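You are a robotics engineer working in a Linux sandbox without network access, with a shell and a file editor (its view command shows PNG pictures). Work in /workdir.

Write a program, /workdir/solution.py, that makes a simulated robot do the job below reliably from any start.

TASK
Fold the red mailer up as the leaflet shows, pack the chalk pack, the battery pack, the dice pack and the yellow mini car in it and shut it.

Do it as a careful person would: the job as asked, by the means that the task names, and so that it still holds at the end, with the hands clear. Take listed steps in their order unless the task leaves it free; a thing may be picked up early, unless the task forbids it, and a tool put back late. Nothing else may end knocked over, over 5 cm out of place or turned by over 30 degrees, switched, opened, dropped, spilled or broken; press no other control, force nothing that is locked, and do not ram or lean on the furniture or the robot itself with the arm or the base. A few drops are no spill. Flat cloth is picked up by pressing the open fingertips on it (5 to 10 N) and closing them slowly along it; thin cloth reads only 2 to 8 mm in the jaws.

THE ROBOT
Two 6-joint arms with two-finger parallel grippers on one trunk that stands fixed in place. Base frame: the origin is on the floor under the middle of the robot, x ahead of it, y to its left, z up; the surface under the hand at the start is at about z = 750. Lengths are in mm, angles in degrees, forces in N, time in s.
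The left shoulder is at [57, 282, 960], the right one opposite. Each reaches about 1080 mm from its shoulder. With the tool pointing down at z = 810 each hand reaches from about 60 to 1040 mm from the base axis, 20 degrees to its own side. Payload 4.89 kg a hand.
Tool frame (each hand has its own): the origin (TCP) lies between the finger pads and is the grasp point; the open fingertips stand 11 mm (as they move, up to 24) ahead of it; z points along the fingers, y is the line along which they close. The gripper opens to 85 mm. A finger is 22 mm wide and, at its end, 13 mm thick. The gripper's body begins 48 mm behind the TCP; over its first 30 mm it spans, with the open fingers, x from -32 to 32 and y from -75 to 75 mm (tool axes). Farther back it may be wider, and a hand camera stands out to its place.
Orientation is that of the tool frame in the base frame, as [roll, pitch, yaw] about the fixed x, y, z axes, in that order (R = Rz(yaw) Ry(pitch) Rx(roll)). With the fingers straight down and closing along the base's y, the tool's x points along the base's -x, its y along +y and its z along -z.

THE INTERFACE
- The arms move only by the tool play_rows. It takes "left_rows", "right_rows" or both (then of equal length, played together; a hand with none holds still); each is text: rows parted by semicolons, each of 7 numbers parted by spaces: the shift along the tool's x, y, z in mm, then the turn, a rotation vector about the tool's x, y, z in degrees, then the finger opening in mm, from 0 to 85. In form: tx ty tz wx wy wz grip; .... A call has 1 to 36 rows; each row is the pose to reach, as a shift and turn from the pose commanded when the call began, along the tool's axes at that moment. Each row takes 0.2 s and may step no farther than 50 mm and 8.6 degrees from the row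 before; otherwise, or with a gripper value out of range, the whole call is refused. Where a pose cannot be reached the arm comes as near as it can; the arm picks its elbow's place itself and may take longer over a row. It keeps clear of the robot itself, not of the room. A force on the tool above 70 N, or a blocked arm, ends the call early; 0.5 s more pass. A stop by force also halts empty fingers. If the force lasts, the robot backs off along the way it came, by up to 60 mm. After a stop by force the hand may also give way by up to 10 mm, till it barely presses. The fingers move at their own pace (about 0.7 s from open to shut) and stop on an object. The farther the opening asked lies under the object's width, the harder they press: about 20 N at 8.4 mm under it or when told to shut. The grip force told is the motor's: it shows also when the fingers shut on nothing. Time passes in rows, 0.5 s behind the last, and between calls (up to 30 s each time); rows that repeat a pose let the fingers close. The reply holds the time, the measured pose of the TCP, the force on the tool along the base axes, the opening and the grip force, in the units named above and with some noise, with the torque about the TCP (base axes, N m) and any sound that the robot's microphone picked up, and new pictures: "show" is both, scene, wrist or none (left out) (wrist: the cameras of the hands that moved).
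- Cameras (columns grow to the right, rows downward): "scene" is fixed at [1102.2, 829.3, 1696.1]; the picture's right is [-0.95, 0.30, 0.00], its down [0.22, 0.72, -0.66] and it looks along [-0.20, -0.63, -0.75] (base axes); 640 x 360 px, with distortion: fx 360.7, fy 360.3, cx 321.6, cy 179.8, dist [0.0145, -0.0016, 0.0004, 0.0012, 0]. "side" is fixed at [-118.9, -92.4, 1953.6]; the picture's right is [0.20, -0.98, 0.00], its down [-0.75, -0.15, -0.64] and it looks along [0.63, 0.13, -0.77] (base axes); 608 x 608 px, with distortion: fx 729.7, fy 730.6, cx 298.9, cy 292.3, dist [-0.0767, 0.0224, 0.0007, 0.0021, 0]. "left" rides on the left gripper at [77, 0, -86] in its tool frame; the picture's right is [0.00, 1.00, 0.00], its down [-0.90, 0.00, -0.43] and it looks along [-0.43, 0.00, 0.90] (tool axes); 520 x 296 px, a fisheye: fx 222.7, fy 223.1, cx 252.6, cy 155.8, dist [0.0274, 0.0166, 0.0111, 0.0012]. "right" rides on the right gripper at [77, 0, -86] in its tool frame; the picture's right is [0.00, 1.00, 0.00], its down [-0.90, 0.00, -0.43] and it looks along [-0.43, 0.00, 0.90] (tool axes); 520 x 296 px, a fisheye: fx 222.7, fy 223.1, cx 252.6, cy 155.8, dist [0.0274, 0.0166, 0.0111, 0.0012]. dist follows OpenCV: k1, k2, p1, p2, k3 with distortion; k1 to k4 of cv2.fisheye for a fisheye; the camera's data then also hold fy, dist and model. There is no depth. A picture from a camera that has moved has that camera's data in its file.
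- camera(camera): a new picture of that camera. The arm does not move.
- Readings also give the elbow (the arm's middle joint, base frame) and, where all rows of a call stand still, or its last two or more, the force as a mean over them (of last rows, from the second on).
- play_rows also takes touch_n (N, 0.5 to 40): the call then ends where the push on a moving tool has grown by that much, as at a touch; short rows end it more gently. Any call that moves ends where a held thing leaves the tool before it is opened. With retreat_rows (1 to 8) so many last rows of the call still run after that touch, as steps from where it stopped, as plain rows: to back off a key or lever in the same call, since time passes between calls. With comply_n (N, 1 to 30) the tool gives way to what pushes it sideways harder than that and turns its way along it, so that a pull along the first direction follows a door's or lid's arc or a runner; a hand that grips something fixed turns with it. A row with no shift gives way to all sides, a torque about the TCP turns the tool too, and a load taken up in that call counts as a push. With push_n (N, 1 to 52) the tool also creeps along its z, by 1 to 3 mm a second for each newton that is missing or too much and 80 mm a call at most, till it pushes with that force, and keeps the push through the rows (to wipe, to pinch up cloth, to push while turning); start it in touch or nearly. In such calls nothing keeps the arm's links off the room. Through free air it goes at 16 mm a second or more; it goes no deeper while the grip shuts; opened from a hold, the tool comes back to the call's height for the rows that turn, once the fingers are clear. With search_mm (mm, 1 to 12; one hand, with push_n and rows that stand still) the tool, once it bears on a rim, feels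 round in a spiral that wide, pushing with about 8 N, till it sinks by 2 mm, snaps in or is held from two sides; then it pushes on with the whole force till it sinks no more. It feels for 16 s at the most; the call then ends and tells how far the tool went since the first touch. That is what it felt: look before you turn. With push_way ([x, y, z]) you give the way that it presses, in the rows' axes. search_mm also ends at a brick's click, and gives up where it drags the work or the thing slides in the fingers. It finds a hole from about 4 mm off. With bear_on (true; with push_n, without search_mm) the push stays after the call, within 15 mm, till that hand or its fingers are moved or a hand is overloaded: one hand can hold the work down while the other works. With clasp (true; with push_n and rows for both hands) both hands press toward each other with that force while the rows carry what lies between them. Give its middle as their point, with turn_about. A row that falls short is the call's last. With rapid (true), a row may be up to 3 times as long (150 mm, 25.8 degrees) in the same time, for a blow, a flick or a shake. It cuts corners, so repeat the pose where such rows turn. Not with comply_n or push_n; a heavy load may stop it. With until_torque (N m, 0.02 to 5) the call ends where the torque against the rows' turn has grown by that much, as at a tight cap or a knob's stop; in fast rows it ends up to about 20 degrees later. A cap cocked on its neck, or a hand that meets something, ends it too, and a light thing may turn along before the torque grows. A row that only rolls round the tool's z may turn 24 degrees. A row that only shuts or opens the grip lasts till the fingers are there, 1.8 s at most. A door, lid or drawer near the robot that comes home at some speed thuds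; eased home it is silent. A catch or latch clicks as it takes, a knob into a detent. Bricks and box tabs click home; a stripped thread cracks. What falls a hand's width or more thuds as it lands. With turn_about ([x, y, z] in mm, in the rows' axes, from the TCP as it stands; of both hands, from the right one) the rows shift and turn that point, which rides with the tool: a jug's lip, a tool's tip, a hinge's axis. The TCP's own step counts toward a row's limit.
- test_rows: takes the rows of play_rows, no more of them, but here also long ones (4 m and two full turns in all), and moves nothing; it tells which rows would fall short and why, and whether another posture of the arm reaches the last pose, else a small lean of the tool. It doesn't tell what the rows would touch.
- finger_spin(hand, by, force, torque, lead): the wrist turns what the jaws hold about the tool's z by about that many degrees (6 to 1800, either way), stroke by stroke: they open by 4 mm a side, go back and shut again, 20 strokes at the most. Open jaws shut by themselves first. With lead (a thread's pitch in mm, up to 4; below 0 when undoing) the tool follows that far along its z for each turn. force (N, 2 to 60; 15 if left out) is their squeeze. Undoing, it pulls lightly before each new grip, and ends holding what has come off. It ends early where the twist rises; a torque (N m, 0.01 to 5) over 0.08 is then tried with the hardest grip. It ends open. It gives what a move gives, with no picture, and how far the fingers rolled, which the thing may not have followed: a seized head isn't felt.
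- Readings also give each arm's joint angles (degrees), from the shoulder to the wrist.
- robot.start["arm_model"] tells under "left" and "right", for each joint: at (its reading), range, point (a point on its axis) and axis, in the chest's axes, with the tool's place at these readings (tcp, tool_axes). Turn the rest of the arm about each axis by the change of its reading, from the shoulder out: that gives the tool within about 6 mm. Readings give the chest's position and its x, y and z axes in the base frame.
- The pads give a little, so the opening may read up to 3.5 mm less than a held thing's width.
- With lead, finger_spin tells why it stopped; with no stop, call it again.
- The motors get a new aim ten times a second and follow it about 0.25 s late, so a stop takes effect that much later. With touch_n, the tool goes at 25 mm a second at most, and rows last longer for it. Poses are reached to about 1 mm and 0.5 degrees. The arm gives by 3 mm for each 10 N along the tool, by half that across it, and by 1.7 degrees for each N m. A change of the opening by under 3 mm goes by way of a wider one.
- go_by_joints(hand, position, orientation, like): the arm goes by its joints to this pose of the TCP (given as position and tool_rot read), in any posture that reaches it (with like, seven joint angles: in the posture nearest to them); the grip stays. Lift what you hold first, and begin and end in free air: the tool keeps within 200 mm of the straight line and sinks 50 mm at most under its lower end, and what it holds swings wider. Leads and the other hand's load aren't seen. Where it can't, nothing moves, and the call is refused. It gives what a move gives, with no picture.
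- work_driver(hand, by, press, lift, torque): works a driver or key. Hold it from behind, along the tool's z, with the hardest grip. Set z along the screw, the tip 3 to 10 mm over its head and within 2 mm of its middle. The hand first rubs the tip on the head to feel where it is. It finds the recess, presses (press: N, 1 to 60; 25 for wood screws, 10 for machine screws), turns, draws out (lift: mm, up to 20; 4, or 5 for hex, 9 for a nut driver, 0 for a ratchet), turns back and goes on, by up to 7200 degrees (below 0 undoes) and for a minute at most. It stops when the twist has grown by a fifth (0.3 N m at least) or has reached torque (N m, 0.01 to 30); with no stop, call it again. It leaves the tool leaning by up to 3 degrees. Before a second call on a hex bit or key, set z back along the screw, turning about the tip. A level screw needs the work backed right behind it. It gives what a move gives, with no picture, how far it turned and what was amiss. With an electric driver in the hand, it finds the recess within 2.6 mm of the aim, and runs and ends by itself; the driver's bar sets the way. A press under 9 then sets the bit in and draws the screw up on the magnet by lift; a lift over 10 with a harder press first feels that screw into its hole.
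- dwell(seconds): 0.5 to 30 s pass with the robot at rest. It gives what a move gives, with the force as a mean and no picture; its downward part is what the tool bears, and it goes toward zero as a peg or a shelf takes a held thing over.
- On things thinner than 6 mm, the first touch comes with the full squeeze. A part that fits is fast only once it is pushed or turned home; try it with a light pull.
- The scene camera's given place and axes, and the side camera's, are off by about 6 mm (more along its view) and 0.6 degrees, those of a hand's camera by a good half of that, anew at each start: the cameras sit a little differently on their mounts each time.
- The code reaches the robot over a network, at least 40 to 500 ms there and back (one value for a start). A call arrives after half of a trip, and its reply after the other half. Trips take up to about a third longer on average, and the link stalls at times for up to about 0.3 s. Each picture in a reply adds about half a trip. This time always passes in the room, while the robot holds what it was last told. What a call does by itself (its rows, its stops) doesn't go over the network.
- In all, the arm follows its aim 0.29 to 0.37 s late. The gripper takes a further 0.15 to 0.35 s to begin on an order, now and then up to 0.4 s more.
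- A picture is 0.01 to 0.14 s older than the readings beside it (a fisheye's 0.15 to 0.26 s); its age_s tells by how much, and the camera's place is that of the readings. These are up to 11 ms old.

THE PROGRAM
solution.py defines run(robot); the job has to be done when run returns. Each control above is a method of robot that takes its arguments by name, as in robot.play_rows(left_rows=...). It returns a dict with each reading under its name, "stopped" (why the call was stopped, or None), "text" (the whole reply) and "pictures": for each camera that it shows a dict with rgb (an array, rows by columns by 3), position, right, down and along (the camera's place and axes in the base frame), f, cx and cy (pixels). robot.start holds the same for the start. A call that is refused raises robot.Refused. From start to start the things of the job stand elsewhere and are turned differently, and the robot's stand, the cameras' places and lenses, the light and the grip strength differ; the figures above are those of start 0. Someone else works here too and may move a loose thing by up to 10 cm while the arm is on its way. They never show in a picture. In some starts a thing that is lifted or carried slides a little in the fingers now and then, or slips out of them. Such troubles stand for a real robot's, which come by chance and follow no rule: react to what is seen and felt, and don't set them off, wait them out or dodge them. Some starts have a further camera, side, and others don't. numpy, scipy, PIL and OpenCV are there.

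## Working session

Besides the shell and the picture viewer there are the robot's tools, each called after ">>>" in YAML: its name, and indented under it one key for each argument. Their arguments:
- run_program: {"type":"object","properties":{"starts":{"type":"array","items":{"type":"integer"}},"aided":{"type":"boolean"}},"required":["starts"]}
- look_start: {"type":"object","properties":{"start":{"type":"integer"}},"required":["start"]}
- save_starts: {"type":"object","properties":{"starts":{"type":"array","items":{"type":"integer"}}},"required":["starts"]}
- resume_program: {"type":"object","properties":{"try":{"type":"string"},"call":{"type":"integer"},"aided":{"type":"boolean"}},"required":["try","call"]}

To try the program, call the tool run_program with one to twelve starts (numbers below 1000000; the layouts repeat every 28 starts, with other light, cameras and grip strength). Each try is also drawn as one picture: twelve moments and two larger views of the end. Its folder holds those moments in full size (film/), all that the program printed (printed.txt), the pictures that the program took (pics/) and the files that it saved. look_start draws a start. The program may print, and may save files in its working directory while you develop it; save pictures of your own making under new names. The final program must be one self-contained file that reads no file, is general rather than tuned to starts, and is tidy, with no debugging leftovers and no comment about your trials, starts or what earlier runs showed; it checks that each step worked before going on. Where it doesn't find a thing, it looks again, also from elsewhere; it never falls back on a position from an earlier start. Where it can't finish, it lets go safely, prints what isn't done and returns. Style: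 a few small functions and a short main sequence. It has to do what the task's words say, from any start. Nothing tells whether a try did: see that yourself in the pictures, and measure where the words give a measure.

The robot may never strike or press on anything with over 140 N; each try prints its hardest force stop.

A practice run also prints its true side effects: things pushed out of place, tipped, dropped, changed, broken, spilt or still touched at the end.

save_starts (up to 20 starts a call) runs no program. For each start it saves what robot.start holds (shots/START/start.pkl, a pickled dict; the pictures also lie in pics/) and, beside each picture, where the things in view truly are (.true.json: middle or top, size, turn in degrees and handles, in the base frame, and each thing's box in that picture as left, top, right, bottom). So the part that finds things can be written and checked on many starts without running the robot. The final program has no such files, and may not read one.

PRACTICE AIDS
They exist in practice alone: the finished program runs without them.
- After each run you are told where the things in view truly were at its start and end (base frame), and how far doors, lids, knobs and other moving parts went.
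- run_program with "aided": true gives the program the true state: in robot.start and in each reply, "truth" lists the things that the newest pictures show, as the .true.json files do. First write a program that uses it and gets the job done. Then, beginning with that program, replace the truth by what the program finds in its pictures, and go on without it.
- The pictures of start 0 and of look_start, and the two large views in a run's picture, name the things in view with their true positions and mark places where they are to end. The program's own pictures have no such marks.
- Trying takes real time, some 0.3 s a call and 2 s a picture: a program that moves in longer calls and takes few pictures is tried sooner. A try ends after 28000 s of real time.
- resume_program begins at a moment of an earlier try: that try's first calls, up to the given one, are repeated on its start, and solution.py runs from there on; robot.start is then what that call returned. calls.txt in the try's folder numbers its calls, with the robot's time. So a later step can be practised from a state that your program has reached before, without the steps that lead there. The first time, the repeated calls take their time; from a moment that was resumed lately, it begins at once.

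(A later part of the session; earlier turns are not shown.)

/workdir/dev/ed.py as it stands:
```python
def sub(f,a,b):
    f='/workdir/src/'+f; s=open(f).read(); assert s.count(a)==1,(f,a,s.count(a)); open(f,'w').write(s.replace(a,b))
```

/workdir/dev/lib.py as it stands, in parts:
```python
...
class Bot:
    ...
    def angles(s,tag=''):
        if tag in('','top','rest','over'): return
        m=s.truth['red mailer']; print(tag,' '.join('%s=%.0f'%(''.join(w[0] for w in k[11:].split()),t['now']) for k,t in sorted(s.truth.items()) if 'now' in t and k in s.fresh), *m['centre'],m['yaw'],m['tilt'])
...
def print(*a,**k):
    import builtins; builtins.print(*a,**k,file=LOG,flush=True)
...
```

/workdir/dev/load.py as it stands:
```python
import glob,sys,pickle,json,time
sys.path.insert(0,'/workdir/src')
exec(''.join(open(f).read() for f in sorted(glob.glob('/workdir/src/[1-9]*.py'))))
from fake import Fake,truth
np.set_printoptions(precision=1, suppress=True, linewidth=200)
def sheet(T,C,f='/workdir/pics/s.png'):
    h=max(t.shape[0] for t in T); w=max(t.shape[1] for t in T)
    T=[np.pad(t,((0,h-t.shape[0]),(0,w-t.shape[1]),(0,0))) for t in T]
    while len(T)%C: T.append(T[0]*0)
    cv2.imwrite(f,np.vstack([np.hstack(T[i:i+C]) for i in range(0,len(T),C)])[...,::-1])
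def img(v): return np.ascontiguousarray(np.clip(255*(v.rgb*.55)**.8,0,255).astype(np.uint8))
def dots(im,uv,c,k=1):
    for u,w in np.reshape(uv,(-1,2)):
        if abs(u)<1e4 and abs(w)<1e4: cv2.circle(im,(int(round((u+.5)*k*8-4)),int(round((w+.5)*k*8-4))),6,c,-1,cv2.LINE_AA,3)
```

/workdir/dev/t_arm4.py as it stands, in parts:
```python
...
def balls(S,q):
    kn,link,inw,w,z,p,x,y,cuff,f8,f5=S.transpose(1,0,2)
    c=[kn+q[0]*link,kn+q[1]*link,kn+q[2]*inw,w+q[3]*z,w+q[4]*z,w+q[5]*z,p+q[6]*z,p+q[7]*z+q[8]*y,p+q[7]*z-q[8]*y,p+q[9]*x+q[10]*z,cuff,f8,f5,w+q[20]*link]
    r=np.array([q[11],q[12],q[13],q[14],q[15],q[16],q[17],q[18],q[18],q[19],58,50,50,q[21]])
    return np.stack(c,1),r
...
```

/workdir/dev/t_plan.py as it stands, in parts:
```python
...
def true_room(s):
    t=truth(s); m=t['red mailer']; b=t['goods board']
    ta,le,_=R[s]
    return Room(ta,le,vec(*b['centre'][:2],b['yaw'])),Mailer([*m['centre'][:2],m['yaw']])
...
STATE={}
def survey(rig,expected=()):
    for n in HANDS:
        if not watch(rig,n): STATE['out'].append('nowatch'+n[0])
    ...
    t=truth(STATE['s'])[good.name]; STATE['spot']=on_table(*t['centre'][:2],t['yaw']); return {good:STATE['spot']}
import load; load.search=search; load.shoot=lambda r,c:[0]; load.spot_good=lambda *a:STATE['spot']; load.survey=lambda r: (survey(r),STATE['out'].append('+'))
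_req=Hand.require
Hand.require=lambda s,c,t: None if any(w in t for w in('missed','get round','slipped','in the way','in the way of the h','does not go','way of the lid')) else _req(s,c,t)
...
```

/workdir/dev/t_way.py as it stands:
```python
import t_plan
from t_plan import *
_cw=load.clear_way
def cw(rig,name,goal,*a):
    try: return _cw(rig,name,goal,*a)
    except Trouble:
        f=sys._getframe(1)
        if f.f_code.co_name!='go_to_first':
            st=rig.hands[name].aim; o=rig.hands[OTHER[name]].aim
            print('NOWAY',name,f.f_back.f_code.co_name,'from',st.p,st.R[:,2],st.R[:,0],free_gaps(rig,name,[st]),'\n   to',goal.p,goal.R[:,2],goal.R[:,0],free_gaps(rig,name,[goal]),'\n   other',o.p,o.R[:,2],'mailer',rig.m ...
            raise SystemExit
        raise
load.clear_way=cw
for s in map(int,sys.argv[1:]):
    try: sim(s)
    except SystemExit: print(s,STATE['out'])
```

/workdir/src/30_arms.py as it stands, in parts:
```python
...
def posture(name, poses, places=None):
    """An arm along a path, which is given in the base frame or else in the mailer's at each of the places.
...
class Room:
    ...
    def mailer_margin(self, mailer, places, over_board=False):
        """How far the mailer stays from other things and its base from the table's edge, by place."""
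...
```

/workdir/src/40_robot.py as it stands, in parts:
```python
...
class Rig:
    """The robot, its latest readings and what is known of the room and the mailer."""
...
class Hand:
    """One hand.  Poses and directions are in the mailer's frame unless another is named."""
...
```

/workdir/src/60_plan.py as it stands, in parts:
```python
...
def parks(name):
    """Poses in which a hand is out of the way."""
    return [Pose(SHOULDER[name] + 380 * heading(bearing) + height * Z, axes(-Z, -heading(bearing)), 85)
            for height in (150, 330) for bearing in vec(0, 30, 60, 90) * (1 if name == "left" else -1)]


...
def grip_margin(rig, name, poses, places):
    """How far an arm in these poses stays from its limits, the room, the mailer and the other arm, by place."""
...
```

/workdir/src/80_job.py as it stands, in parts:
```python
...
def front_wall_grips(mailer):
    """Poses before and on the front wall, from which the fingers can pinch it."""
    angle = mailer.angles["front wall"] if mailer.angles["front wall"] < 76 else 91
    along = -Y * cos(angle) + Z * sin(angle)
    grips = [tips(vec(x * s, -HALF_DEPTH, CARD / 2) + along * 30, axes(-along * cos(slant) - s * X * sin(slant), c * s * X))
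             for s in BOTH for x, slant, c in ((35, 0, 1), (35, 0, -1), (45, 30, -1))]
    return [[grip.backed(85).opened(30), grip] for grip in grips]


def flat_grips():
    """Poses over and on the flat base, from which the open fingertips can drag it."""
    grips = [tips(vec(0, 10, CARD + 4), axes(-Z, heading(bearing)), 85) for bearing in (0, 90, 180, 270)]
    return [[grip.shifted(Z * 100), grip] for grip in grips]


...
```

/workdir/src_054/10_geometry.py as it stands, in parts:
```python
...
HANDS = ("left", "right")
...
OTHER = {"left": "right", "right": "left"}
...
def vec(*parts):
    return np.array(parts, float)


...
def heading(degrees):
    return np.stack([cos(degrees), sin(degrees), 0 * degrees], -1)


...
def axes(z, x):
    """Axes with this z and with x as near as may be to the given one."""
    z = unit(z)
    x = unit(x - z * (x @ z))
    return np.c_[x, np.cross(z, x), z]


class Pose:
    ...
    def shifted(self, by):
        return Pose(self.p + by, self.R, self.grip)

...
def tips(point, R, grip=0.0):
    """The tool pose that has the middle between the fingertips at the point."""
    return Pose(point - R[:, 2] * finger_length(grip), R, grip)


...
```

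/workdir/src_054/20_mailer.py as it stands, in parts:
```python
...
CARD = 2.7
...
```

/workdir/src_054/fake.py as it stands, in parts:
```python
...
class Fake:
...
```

```bash
cd /workdir/dev; cat > t_grips.py <<'EOF'
from t_plan import *
def show(s,angles,places):
    rig=Rig(Fake(s)); rig.room,rig.mailer=true_room(s); rig.mailer.angles.update(angles); flat=not angles
    P=np.array([rig.mailer.place+d for d in places]); print(s,angles,P.round().tolist())
    for name in HANDS:
        for k,(b,g) in enumerate(flat_grips() if flat else front_wall_grips(rig.mailer)):
            a=posture(name,[g],P); parked=posture(OTHER[name],parks(OTHER[name])[1::2]).balls[0]
            print(' ',name,k,'before',grip_margin(rig,name,[b],P),'grip',grip_margin(rig,name,[g],P),'slack',a.slack[:,0],'lift',grip_margin(rig,name,[g.shifted(70*Z)],P))
show(14,{},[(0,0,0),(0,80,0),(60,80,0),(120,80,0)])
show(2,{'front wall':47},[(0,0,0),(60,0,0),(120,0,0)])
show(14,{'front wall':47},[(60,80,0),(120,80,0)])
EOF
OMP_NUM_THREADS=1 python3 t_grips.py
```

```text
14 {} [[340.0, 437.0, -83.0], [340.0, 517.0, -83.0], [400.0, 517.0, -83.0], [460.0, 517.0, -83.0]]
  left 0 before [32.2 39.8 69.9 88. ] grip [ 1.6 11.4 47.2 83.6] slack [ 1.6 11.4 47.2 83.6] lift [20.7 29.1 61.1 88. ]
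  left 1 before [32.2 39.8 69.9 76. ] grip [ 1.6 11.4 47.2 76. ] slack [ 1.6 11.4 47.2 76. ] lift [20.7 29.1 61.1 76. ]
  left 2 before [32.2 39.8 69.9 88. ] grip [ 1.6 11.4 47.2 83.6] slack [ 1.6 11.4 47.2 83.6] lift [20.7 29.1 61.1 87.1]
  left 3 before [32.2 39.8 69.9 88. ] grip [ 1.6 11.4 47.2 83.6] slack [ 1.6 11.4 47.2 83.6] lift [20.7 29.1 61.1 88. ]
  right 0 before [   7.3  -68.4  -87.6 -110. ] grip [ 19.7 -57.  -76.5 -99.2] slack [ 19.7 -57.  -76.5 -99.2] lift [  12.3  -63.8  -83.1 -105.7]
  right 1 before [   7.3  -68.4  -87.6 -110. ] grip [ 19.7 -57.  -76.5 -99.2] slack [ 19.7 -57.  -76.5 -99.2] lift [  12.3  -63.8  -83.1 -105.7]
  right 2 before [   7.3  -68.4  -87.6 -110. ] grip [ 19.7 -57.  -76.5 -99.2] slack [ 19.7 -57.  -76.5 -99.2] lift [  12.3  -63.8  -83.1 -105.7]
  right 3 before [   7.3  -68.4  -87.6 -110. ] grip [ 19.7 -57.  -76.5 -99.2] slack [ 19.7 -57.  -76.5 -99.2] lift [  12.3  -63.8  -83.1 -105.7]
2 {'front wall': 47} [[325.0, 569.0, -87.0], [385.0, 569.0, -87.0], [445.0, 569.0, -87.0]]
  left 0 before [-50. -50. -50.] grip [-76.5 -99.7 -90. ] slack [-76.5 -99.7 -90. ] lift [-50. -50. -50.]
  left 1 before [-50. -50. -50.] grip [-76.5 -99.7 -90. ] slack [-76.5 -99.7 -90. ] lift [-50. -50. -50.]
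  left 2 before [-323.5 -369.7 -431.3] grip [-489.1 -479.7  -36. ] slack [-489.1 -479.7  -36. ] lift [-316.8 -306.7  -74.8]
  left 3 before [-13.7 -20.3 -32.2] grip [-56.4 -67.3 -59.1] slack [-56.4 -67.3 -59.1] lift [-15.5 -27.1 -36.5]
  left 4 before [-13.7 -20.3 -32.2] grip [-56.4 -67.3 -59.1] slack [-56.4 -67.3 -59.1] lift [-15.5 -27.1 -36.5]
  left 5 before [63.3 63.3 70.9] grip [33.1 37.6 45.4] slack [35.2 37.6 45.4] lift [34.3 39.4 54.8]
  right 0 before [-32.6 -50.7 -56.9] grip [-26.4 -52.2 -27.1] slack [-15.6 -19.3 -27.1] lift [-49.2 -20.9 -28.3]
  right 1 before [-32.6 -50.7 -56.9] grip [-26.4 -52.2 -27.1] slack [-15.6 -19.3 -27.1] lift [-47.9 -20.9 -28.3]
  right 2 before [-36.5 -49.9 -37.7] grip [-35.8 -30.5 -20.6] slack [47.7 46.1 44.8] lift [-67.8 -60.3 -20.1]
  right 3 before [-85.2 -84.3 -87.3] grip [-85.9 -89.1 -96. ] slack [-85.9 -89.1 -96. ] lift [-87.9 -90.7 -97.2]
  right 4 before [-85.2 -84.3 -87.3] grip [-85.9 -89.1 -96. ] slack [-85.9 -89.1 -96. ] lift [-87.9 -90.7 -97.2]
  right 5 before [-289.9 -287.6 -288.3] grip [-244.5 -245.1 -248.7] slack [-244.5 -245.1 -248.7] lift [-249.  -249.3 -252.7]
14 {'front wall': 47} [[400.0, 517.0, -83.0], [460.0, 517.0, -83.0]]
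  left 0 before [ -62.5 -107.8] grip [-196.  -276.5] slack [-196.  -276.5] lift [-88.9 -68.4]
  left 1 before [ -62.5 -107.8] grip [-196.  -276.5] slack [-196.  -276.5] lift [-88.9 -68.4]
  left 2 before [-82.  -45.2] grip [-40.  -17.8] slack [-40.  -17.8] lift [-80.2 -36.3]
  left 3 before [-50. -50.] grip [-112.1  -90. ] slack [-112.1  -90. ] lift [-50.  -60.1]
  left 4 before [-50. -50.] grip [-112.1  -90. ] slack [-112.1  -90. ] lift [-50.  -60.1]
  left 5 before [ 9.3 18. ] grip [-4.9  4.5] slack [-4.9  4.5] lift [14.7 20. ]
  right 0 before [-83.6 -74.1] grip [-71.6 -89.8] slack [46.6 36.5] lift [-67.  -44.2]
  right 1 before [-83.6 -74.1] grip [-71.6 -89.8] slack [46.6 36.5] lift [-67.  -44.2]
  right 2 before [-25.4  -1.1] grip [-4.1 -5.2] slack [43.9 43. ] lift [-40.8  17.3]
  right 3 before [-51.5 -55.7] grip [-21.8 -30.5] slack [-21.8 -30.5] lift [-22.9 -31.2]
  right 4 before [-51.5 -55.7] grip [-21.8 -30.5] slack [-21.8 -30.5] lift [-22.9 -31.2]
  right 5 before [-210.6 -211.5] grip [-172.1 -176.4] slack [-172.1 -176.4] lift [-176.2 -180.2]
```

```bash
cd /workdir/dev; python3 - <<'EOF'
from ed import sub
sub('80_job.py','''((35, 0, 1), (35, 0, -1), (45, 30, -1))''','''((50, 0, 1), (50, 0, -1), (72, 32, -1), (-20, 32, -1))''')
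sub('80_job.py','''tips(vec(0, 10, CARD + 4), axes(-Z, heading(bearing)), 85)''','''tips(vec(0, 50, CARD + 4), axes(-Z, heading(bearing)), 85)''')
s=open('t_plan.py').read()
s=s.replace("_req=Hand.require","""_route=load.route
def rt(rig,steps,grips,*a):
    r=_route(rig,steps,grips,*a)
    STATE['out'].append('{%s}'%' '.join('%s%d%s'%(g[0][0],[id(x) for x in grips].index(id(g))%(len(grips)//2),'^' if rig.room.mailer_margin(rig.mailer,t).min()<0 else '') for g,t in r)); return r
load.route=rt
_req=Hand.require""").replace("(survey(r),STATE['out'].append('+'))","survey(r)")
open('t_plan.py','w').write(s)
EOF
(OMP_NUM_THREADS=1 timeout 570 python3 t_way.py 14 11 > /tmp/a.txt 2>&1 &  OMP_NUM_THREADS=1 timeout 570 python3 t_way.py 12 2 > /tmp/b.txt 2>&1; wait); cat /tmp/a.txt /tmp/b.txt
```

```text
14 [340. 437. -83.] edge 140 {l3} ->[430. 517. -83.] 0l34 !1 there is no room for it !1 there is no room for it !1 there is no room for it FAIL cpu 39 sim 115 mem 137
11 [354. 506. -97.] edge 137 0l19 {l6 r3 r1} ->[574. 426.   3.] 1l40 2l17 {l4} ->[474. 586. -87.] 3r40 {l7} ->[634. 346. -77.] 4l21 5l31 6r20 {r3} ->[354. 386. -97.] 7r32 8l32 {r3} ->[454. 366. -97.] 9l18 {r3} ->[394. 366. -27.] 10r40 11r40 12r40 13r40 14l16 cpu 163 sim 1087 mem 152
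12 [431. 515.  48.] edge 227 0l18 {l1^ r6} ->[471. 455.   8.] 1l12 2r17 {l3} ->[351. 375.  88.] 3l32 4r15 5r16 {l7} ->[391. 395. 268.] 6r32 7r32 8l21 {l2} ->[391. 275. 468.] 9l18 10l27 11l28 12l21 13l27 14l32 cpu 143 sim 1088 mem 147
2 [325. 569. -87.] edge 125 0l40 {l6 r2^ r3} ->[445. 469. -27.] 1l29 {l3} ->[345. 449.  83.] 2l16 3l35 {l4} ->[665. 289. -77.] 4l37 5l37 {l6} ->[385. 509. -97.] 6r18 7r32 {l6} ->[305. 389. -97.] 8l30 {l6} ->[485. 449. -87.] 9l18 10l40 11l38 12l37 13l34 {l7} ->[565. 469. -67.] 14l40 cpu 209 sim 1175 mem 147
```

```bash
cd /workdir; ls; ls src dev; wc -l src/*.py
```

```text
L.sh
T.sh
__pycache__
dev
geo.py
pics
runs
shots
solution.py
src
src_046
src_051
src_054
start0
summ.py
dev:
arm_b.pkl
e1.py
e10.py
e11.py
e12.py
e13.py
e14.py
e15.py
e16.py
e17.py
e18.py
e19.py
e2.py
e3.py
e4.py
e5.py
e6.py
e7.py
e8.py
e9.py
ed.py
goodviews.pkl
hue.pkl
kin.py
lib.py
load.py
maps.py
mk.sh
outl.npy
rec.py
rec2.py
room0.py
rooms.pkl
s0_14.pkl
s0_2.pkl
s6.py
sheet.py
show.sh
st1.py
t_arm.py
t_arm2.py
t_arm3.py
t_arm4.py
t_b.py
t_best.py
t_cal.py
t_card.py
t_dis.py
t_g2.py
t_g3.py
t_good.py
t_goods2.py
t_goods3.py
t_goods4.py
t_greedy.py
t_grips.py
t_hue.py
t_m14.py
t_map.py
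t_out.py
t_ov.py
t_pins.py
t_plan.py
t_room.py
t_s0.py
t_tab.py
t_terms.py
t_top.py
t_trk.py
t_v.py
t_way.py
t_wb.py
t_why.py
trk.pkl
vis.py

src:
10_geometry.py
20_mailer.py
30_arms.py
40_robot.py
50_seeing.py
60_plan.py
65_looking.py
70_steps.py
80_job.py
aid.py
dev.py
fake.py
mk.sh
show.sh
   179 src/10_geometry.py
   101 src/20_mailer.py
   129 src/30_arms.py
   166 src/40_robot.py
   407 src/50_seeing.py
   258 src/60_plan.py
    92 src/65_looking.py
   348 src/70_steps.py
   258 src/80_job.py
    47 src/aid.py
    83 src/dev.py
    24 src/fake.py
  2092 total
## context 6
finger-card friction == card-table (0.45): press-drag slips (60-80% with push_n 9; >=16N gives 70N spikes). Elbow real limit 157.5. Nip works over table edge (inner finger rests on base). dev/ed.py sub() helper.
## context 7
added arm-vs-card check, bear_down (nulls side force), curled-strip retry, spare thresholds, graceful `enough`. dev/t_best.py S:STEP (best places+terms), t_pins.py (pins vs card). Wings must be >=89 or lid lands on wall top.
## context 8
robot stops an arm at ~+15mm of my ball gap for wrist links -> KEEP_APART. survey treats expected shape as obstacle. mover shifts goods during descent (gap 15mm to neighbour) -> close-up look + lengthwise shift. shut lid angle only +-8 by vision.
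```

```bash
cd /workdir/src; cat 10_geometry.py 20_mailer.py 30_arms.py
```

```text
"""Fold the red mailer, pack the four goods in it and shut it.

One hand pins the mailer to the table while the other works on a crease.  Before each step the mailer is
measured in the pictures and the step is rehearsed against a model of the arms and the room; where it
would not fit, the mailer is first slid to a better place.  Units are mm, degrees, N and s.
"""
import contextlib
import itertools
import re
from collections import namedtuple

import cv2
import numpy as np
from scipy import ndimage, sparse
from scipy.spatial import ConvexHull, cKDTree
from scipy.spatial.transform import Rotation

X, Y, Z = np.eye(3)
TABLE = 750.0
HANDS = ("left", "right")
CAMERAS = ("scene", *HANDS)
OTHER = {"left": "right", "right": "left"}
BOTH = (1, -1)


class Trouble(Exception):
    """A step did not go as it should."""


# ---------------------------------------------------------------- geometry

def sin(degrees):
    return np.sin(np.radians(degrees))


def cos(degrees):
    return np.cos(np.radians(degrees))


def atan(y, x):
    return np.degrees(np.arctan2(y, x))


def wrap(degrees):
    return (degrees + 180) % 360 - 180


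def vec(*parts):
    return np.array(parts, float)


def norm(v):
    return np.linalg.norm(v, axis=-1)


def unit(v):
    return v / norm(v)[..., None]


def dot(a, b):
    return (a * b).sum(-1)


def heading(degrees):
    return np.stack([cos(degrees), sin(degrees), 0 * degrees], -1)


def turn(axis, degrees):
    return Rotation.from_rotvec(np.multiply.outer(degrees, axis), degrees=True).as_matrix()


def axes(z, x):
    """Axes with this z and with x as near as may be to the given one."""
    z = unit(z)
    x = unit(x - z * (x @ z))
    return np.c_[x, np.cross(z, x), z]


class Pose:
    """A place and axes; for a tool also the finger opening."""

    def __init__(self, p, R, grip=0.0):
        self.p, self.R, self.grip = np.asarray(p, float), R, grip

    def __matmul__(self, other):
        return Pose(self.p + self.R @ other.p, self.R @ other.R, other.grip)

    def inverse(self):
        return Pose(-self.R.T @ self.p, self.R.T)

    def apply(self, points):
        return self.p + points @ self.R.T

    def shifted(self, by):
        return Pose(self.p + by, self.R, self.grip)

    def backed(self, distance):
        return self.shifted(-distance * self.R[:, 2])

    def opened(self, grip):
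        return Pose(self.p, self.R, grip)


WORLD = Pose((0, 0, 0), np.eye(3))


def on_table(x, y, yaw):
    return Pose((x, y, TABLE), turn(Z, yaw))


def apart(a, b):
    """How far two places (x, y, yaw) lie apart, with a degree counted as what it moves the mailer's rim."""
    x, y, yaw = (a - b).T
    return np.sqrt(x ** 2 + y ** 2 + (2.5 * wrap(yaw)) ** 2)


def placed(points, places):
    """The points of a thing that stands on the table, for each of the places (x, y, yaw)."""
    return at_height(places[:, :2], TABLE)[:, None] + points @ turn(Z, -places[:, 2])


def at_height(points, z):
    return np.c_[points, np.full(len(points), z)]


def in_batches(function, items, size):
    """What a function gives for many items, worked out for a few at a time."""
    return np.hstack([function(items[i:i + size]) for i in range(0, len(items), size)] or [[]])


def rectangle(size):
    return [(s * size[0] / 2, t * size[1] / 2) for s, t in ((1, 1), (-1, 1), (-1, -1), (1, -1))]


def rim_of(outline, spacing):
    """Points along the sides of a polygon, and the outward direction at each."""
    corners = at_height(np.array(outline, float), 0)
    ahead = np.roll(corners, -1, 0)
    sense = np.sign(np.cross(corners, ahead)[:, 2].sum())
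    points, outward = [], []
    for a, b in zip(corners, ahead):
        count = int(norm(b - a) / spacing) + 1
        points += [a + (b - a) * (i + .5) / count for i in range(count)]
        outward += [sense * np.cross(unit(b - a), Z)] * count
    return np.array(points), np.array(outward)


def between(poses, step=45, swing=8):
    """The poses after the first, with as many put between them as these limits ask for."""
    rows = []
    for a, b in zip(poses, poses[1:]):
        spin = Rotation.from_matrix(a.R.T @ b.R).as_rotvec(degrees=True)
        count = int(max(norm(b.p - a.p) / step, norm(spin) / swing)) + 1
        parts = np.arange(1, count + 1) / count
        rows += [Pose(a.p + t * (b.p - a.p), a.R @ R, a.grip + t * (b.grip - a.grip))
                 for t, R in zip(parts, turn(spin, parts))]
    return rows


def finger_length(grip):
    """How far the fingertips stand ahead of the TCP."""
    return np.sqrt(57 ** 2 - (grip / 2 - 6) ** 2) - 32.7


def leaning(toward, degrees, camera):
    """Tool axes with the fingers down, the wrist tipped toward one side and the camera on another."""
    return axes(-Z * cos(degrees) - toward * sin(degrees), camera)


def tips(point, R, grip=0.0):
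    """The tool pose that has the middle between the fingertips at the point."""
    return Pose(point - R[:, 2] * finger_length(grip), R, grip)


def outer_tip(point, out, lean, camera, slant=0.0):
    """The open tool, leaning outward and slanted sideways, with the end of the outer finger's pad at the point."""
    across, sideways = out * cos(lean) - Z * sin(lean), turn(out, slant)
    return tips(point + Z * 11 * abs(sin(slant)) - sideways @ across * 42.5, sideways @ leaning(out, lean, camera), 85)


# ---------------------------------------------------------------- the mailer
# Its frame lies on the table under the middle of the base, x to the right and y toward the lid.

CARD = 2.7
HALF_DEPTH, WALL, LID, WING_ROOT = 56.6, 58.5, 109.4, 91.8
SIDE = {1: "right", -1: "left"}
Panel = namedtuple("Panel", "parent hinge out outline")


def cut_blank():
    """The panels of the flat blank, each with the crease on which it hangs."""
    def mirrored(half):
        return half + [(-x, y) for x, y in reversed(half)]

    def strip(x0, y0, x1, y1):
        return [(x0, -y0), (x1, -y1), (x1, y1), (x0, y0)]

    panels = {
        "base": Panel(None, None, None, mirrored([(103.2, -56.6), (103.2, 56.6)])),
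        "front wall": Panel("base", -56.6 * Y, -Y, mirrored([(100, -56.6), (100, -115), (11.5, -115), (6, -105)])),
        "back wall": Panel("base", 56.6 * Y, Y, mirrored([(100, 56.6), (100, 115.1)])),
        "lid": Panel("back wall", 115.1 * Y, Y, mirrored([(91.8, 115.1), (91.8, 224.5)])),
        "tuck flap": Panel("lid", 224.5 * Y, Y, mirrored([(87.2, 224.5), (86.2, 260), (80, 271), (67, 276.3)])),
    }
    ear = [(100, 58.5), (151.5, 60), (151.5, 97), (126, 111), (100, 112.6)]
    wing = [(91.8, 116), (109, 123.5), (124, 137.5), (141, 163), (141, 199.5), (91.8, 217.3)]
    for s, side in SIDE.items():
        for name, parent, x, outline in (
                ("front ear", "front wall", 100, [(x, -y) for x, y in ear]),
                ("back ear", "back wall", 100, ear),
                ("lid wing", "lid", WING_ROOT, wing),
                ("outer wall", "base", 103.2, strip(103.2, 56.6, 162.3, 56.6)),
                ("wall top", f"{side} outer wall", 162.3, strip(162.3, 53, 169.1, 53)),
                ("inner wall", f"{side} wall top", 169.1, strip(169.1, 53, 225, 50.3))):
            panels[f"{side} {name}"] = Panel(parent, s * x * X, s * X, [(s * x, y) for x, y in outline])
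    return panels


def carried_by(name):
    """The panels that move when this one is folded."""
    return [name] + [far for near, panel in PANELS.items() if panel.parent == name for far in carried_by(near)]


def insides(spacing):
    """Evenly spread points inside each panel."""
    lattice = np.array(list(itertools.product(np.arange(-216, 217, spacing), np.arange(-110, 277, spacing), [1.0])))
    return {name: lattice[(lattice @ bounds.T).max(1) < 0] for name, bounds in BOUNDS.items()}


PANELS = cut_blank()
CREASES = list(PANELS)[1:]
RIMS = {name: rim_of(panel.outline, 7) for name, panel in PANELS.items()}
BOUNDS = {name: ConvexHull(panel.outline).equations for name, panel in PANELS.items()}
COARSE, FINE = insides(24), insides(8)
FACES = {name: np.vstack([COARSE[name], RIMS[name][0][::5], at_height(PANELS[name].outline, 1)]) for name in PANELS}


def folded(angles):
    """The pose of each panel in the mailer's frame, for these angles of the creases."""
    poses = {"base": WORLD}
    turns = turn(np.cross([PANELS[name].out for name in CREASES], Z) * [[angles[name]] for name in CREASES], 1.0)
    for name, R in zip(CREASES, turns):
        hinge = PANELS[name].hinge + Z * CARD / 2
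        poses[name] = poses[PANELS[name].parent] @ Pose(hinge - R @ hinge, R)
    return poses


class Mailer:
    """Where the mailer lies (x, y, yaw) and how far each of its creases is folded."""

    def __init__(self, place=(0, 0, 0), angles=()):
        self.place = vec(*place)
        self.angles = {**dict.fromkeys(CREASES, 0.0), **dict(angles)}

    @property
    def frame(self):
        return on_table(*self.place)

    def bent(self, angles):
        return Mailer(self.place, {**self.angles, **angles})

    def points(self, which=FACES):
        """Points all over the card, in the mailer's frame."""
        return np.vstack([pose.apply(which[name]) for name, pose in folded(self.angles).items()])

    def tree(self, angles=()):
        """A search tree of points all over the card, as it is and as it would be with these angles."""
        return cKDTree(np.vstack([self.points(), self.bent(dict(angles)).points()]))

    @property
    def lid_lean(self):
        """How far the lid leans back from upright."""
        return 90 - self.angles["back wall"] - self.angles["lid"]

    def lid_axes(self, lean):
        """The middle of the lid's hinge, the way up the lid and the way out of its inner face, at this lean."""
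        wall = self.angles["back wall"]
        hinge = vec(0, HALF_DEPTH + WALL * cos(wall), CARD / 2 + WALL * sin(wall))
        return hinge, vec(0, sin(lean), cos(lean)), vec(0, -cos(lean), sin(lean))


# ---------------------------------------------------------------- the arms and the room as solids

UPPER_ARM, FOREARM, WRIST_LINK, WRIST_OFFSET, WRIST_TO_TCP = 425.0, 392.2, 100.0, 134.0, 242.0
SHOULDER = {"left": vec(60, 420, 960), "right": vec(60, -420, 960)}
ARM_RADII = vec(62, 62, 62, 62, 50, 50, 50, 58, 46, 46, 48, 44, 42)
TOOL_RADII = vec(11, 11, 16, 16, 34, 34, 42, 24)
RADII = np.r_[ARM_RADII, TOOL_RADII]
KEEP_APART = RADII + np.r_[[8] * 8, 13, 8, 5, 0, -2, -5, -5, -5, -5, -3, -3, 2, -4]
TOOL, FOREARM_ON, LINKS = slice(len(ARM_RADII), None), slice(4, None), slice(4, 10)
Posture = namedtuple("Posture", "balls slack")


def tool_balls(grip):
    """Centres of balls that fill the gripper and its camera, in the tool's frame."""
    finger, tip = grip / 2 + 5, finger_length(grip)
    return np.array([(0, finger, tip - 11), (0, -finger, tip - 11), (0, finger + 8, tip - 42),
                     (0, -finger - 8, tip - 42), (0, 38, -72), (0, -38, -72), (0, 0, -120), (77, 0, -90)])


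def posture(name, poses, places=None):
    """An arm along a path, which is given in the base frame or else in the mailer's at each of the places.

    Gives the centres of balls that fill the arm and how far it stays from its limits, by place and pose.
    """
    origin, spin = np.zeros((1, 3)), np.eye(3)[None]
    if places is not None:
        origin, spin = at_height(places[:, :2], TABLE), turn(Z, places[:, 2])
    p = origin[:, None] + np.array([pose.p for pose in poses]) @ spin.transpose(0, 2, 1)
    R = spin[:, None] @ np.array([pose.R for pose in poses])
    hand, shoulder, z = (1 if name == "right" else -1), SHOULDER[name], R[..., 2]
    wrist = p - WRIST_TO_TCP * z
    reach = wrist - shoulder
    radius = np.maximum(norm(reach[..., :2]), WRIST_OFFSET)
    out = heading(atan(reach[..., 1], reach[..., 0]) - hand * np.degrees(np.arcsin(WRIST_OFFSET / radius)))
    inward = hand * np.cross(Z, out)
    pitch = atan(dot(z, out), -z[..., 2])[..., None]
    link = out * cos(pitch) + Z * sin(pitch)
    knuckle = wrist - WRIST_LINK * link
    far, high = dot(knuckle - shoulder, out), knuckle[..., 2] - shoulder[2]
    span = np.hypot(far, high)
    bend = np.degrees(np.arccos(np.clip((span ** 2 - UPPER_ARM ** 2 - FOREARM ** 2) / (2 * UPPER_ARM * FOREARM), -1, 1)))
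    lift = atan(far, high) - atan(FOREARM * sin(bend), UPPER_ARM + FOREARM * cos(bend))
    elbow = shoulder + UPPER_ARM * (out * sin(lift)[..., None] + Z * cos(lift)[..., None])
    cuff = knuckle - 127 * inward
    roll = atan(-dot(R[..., 0], np.cross(z, link)), -dot(R[..., 0], link))
    slack = np.min([UPPER_ARM + FOREARM - span, radius - WRIST_OFFSET - 50, 4 * (157.5 - bend), 4 * (lift + 90),
                    4 * (lift + bend + pitch[..., 0] + 60), 4 * (174 - abs(roll)), 400 * (.93 - abs(dot(z, inward))),
                    cuff[..., 2] - TABLE - 73], 0)
    slack[:, 1:][abs(np.diff(roll)) > 180] = -100
    arm = [shoulder + 138 * inward + t * (elbow - shoulder) for t in (0, .5, 1)]
    arm += [elbow + t * (cuff - elbow) for t in (0, .3, .55, .8, 1)]
    arm += [knuckle - 20 * link, knuckle + 30 * link, wrist - 20 * z, wrist + 30 * z, wrist + 80 * z]
    tool = p[..., None, :] + np.array([tool_balls(pose.grip) for pose in poses]) @ R.swapaxes(-1, -2)
    return Posture(np.concatenate([np.stack(arm, -2), tool], -2).astype(np.float32), slack)


def gap_between(balls, still):
    """The least gap, by place, between an arm on its path and the other at rest."""
    squares = dot(balls, balls)[..., None] + dot(still, still)[..., None, :] - 2 * balls @ still.swapaxes(-1, -2)
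    return (np.sqrt(np.maximum(squares.min(-3), 0)) - KEEP_APART[:, None] - KEEP_APART).min((-1, -2))


def gap_to_card(card, balls, places, part=LINKS):
    """The least gap, by place, between a part of an arm on its path and the points of the mailer in a tree."""
    local = (balls[..., part, :] - at_height(places[:, :2], TABLE)[:, None, None]) @ turn(Z, places[:, 2])[:, None]
    return (card.query(local, distance_upper_bound=110)[0] - RADII[part]).min((-1, -2))


class Solid:
    """A convex solid, bounded by planes, each given as a point and an outward normal."""

    def __init__(self, *planes):
        self.planes = planes
        self.normals = np.array([normal for _, normal in planes], np.float32)
        self.offsets = np.array([point @ normal for point, normal in planes], np.float32)

    def distance(self, points):
        return (self.normals @ points.reshape(-1, 3).T - self.offsets[:, None]).max(0).reshape(points.shape[:-1])


def block(frame, size):
    """A block that stands on the frame's origin."""
    sides = [(frame.apply(s * axis * half), frame.R @ (s * axis))
             for axis, half in ((X, size[0] / 2), (Y, size[1] / 2)) for s in BOTH]
    return Solid(*sides, (frame.apply(Z * size[2]), Z))


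DEPTH, SHEET, BOARD = 600, (420, 297), (150, 300, 9)
LEANING_SHEET = Pose(SHEET[1] / 2 * vec(0, sin(30), cos(30)), turn(X, 60))


def leaflet_sheet(place):
    return on_table(*place) @ LEANING_SHEET


class Room:
    """The places of the table's front edge, the leaflet and the board, and what has to keep clear of them."""

    def __init__(self, table, leaflet, board):
        self.table, self.leaflet, self.board = table, leaflet, board

    def solids(self):
        table, sheet = on_table(*self.table), leaflet_sheet(self.leaflet)
        tent = block(on_table(*self.leaflet) @ Pose(130 * Y, np.eye(3)), (SHEET[0], 260, 260))
        return (Solid((table.apply(DEPTH * Y), -table.R[:, 1])), Solid(*tent.planes, (sheet.p, sheet.R[:, 2])),
                block(on_table(0, 0, 0), (380, 1160, 60)), block(on_table(*self.board), (*BOARD[:2], 32)))

    def gap(self, points, radii=0.0, over_board=False):
        return np.min([solid.distance(points) for solid in self.solids()[:3 if over_board else 4]], 0) - radii

    def support(self, points):
        """How far points lie within the table's front edge and between the things that stand on it."""
        x, y, _ = np.moveaxis(on_table(*self.table).inverse().apply(points), -1, 0)
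        ends = on_table(*self.table).inverse().apply(at_height(np.array([self.leaflet[:2], self.board[:2]]), TABLE))[:, 0]
        return np.minimum(y, np.minimum(x - ends.min() + 80, ends.max() + 80 - x))

    def margin(self, arm):
        """How far an arm stays from its limits and from the room, by place."""
        return np.minimum(arm.slack, self.gap(arm.balls, RADII).min(-1)).min(-1)

    def mailer_margin(self, mailer, places, over_board=False):
        """How far the mailer stays from other things and its base from the table's edge, by place."""
        def margin(some):
            gaps = self.gap(placed(points, some), 0, over_board)
            return np.minimum(gaps.min(-1), self.support(placed(FACES["base"], some)).min(-1))

        points = mailer.points()
        return in_batches(margin, places, 500)
```

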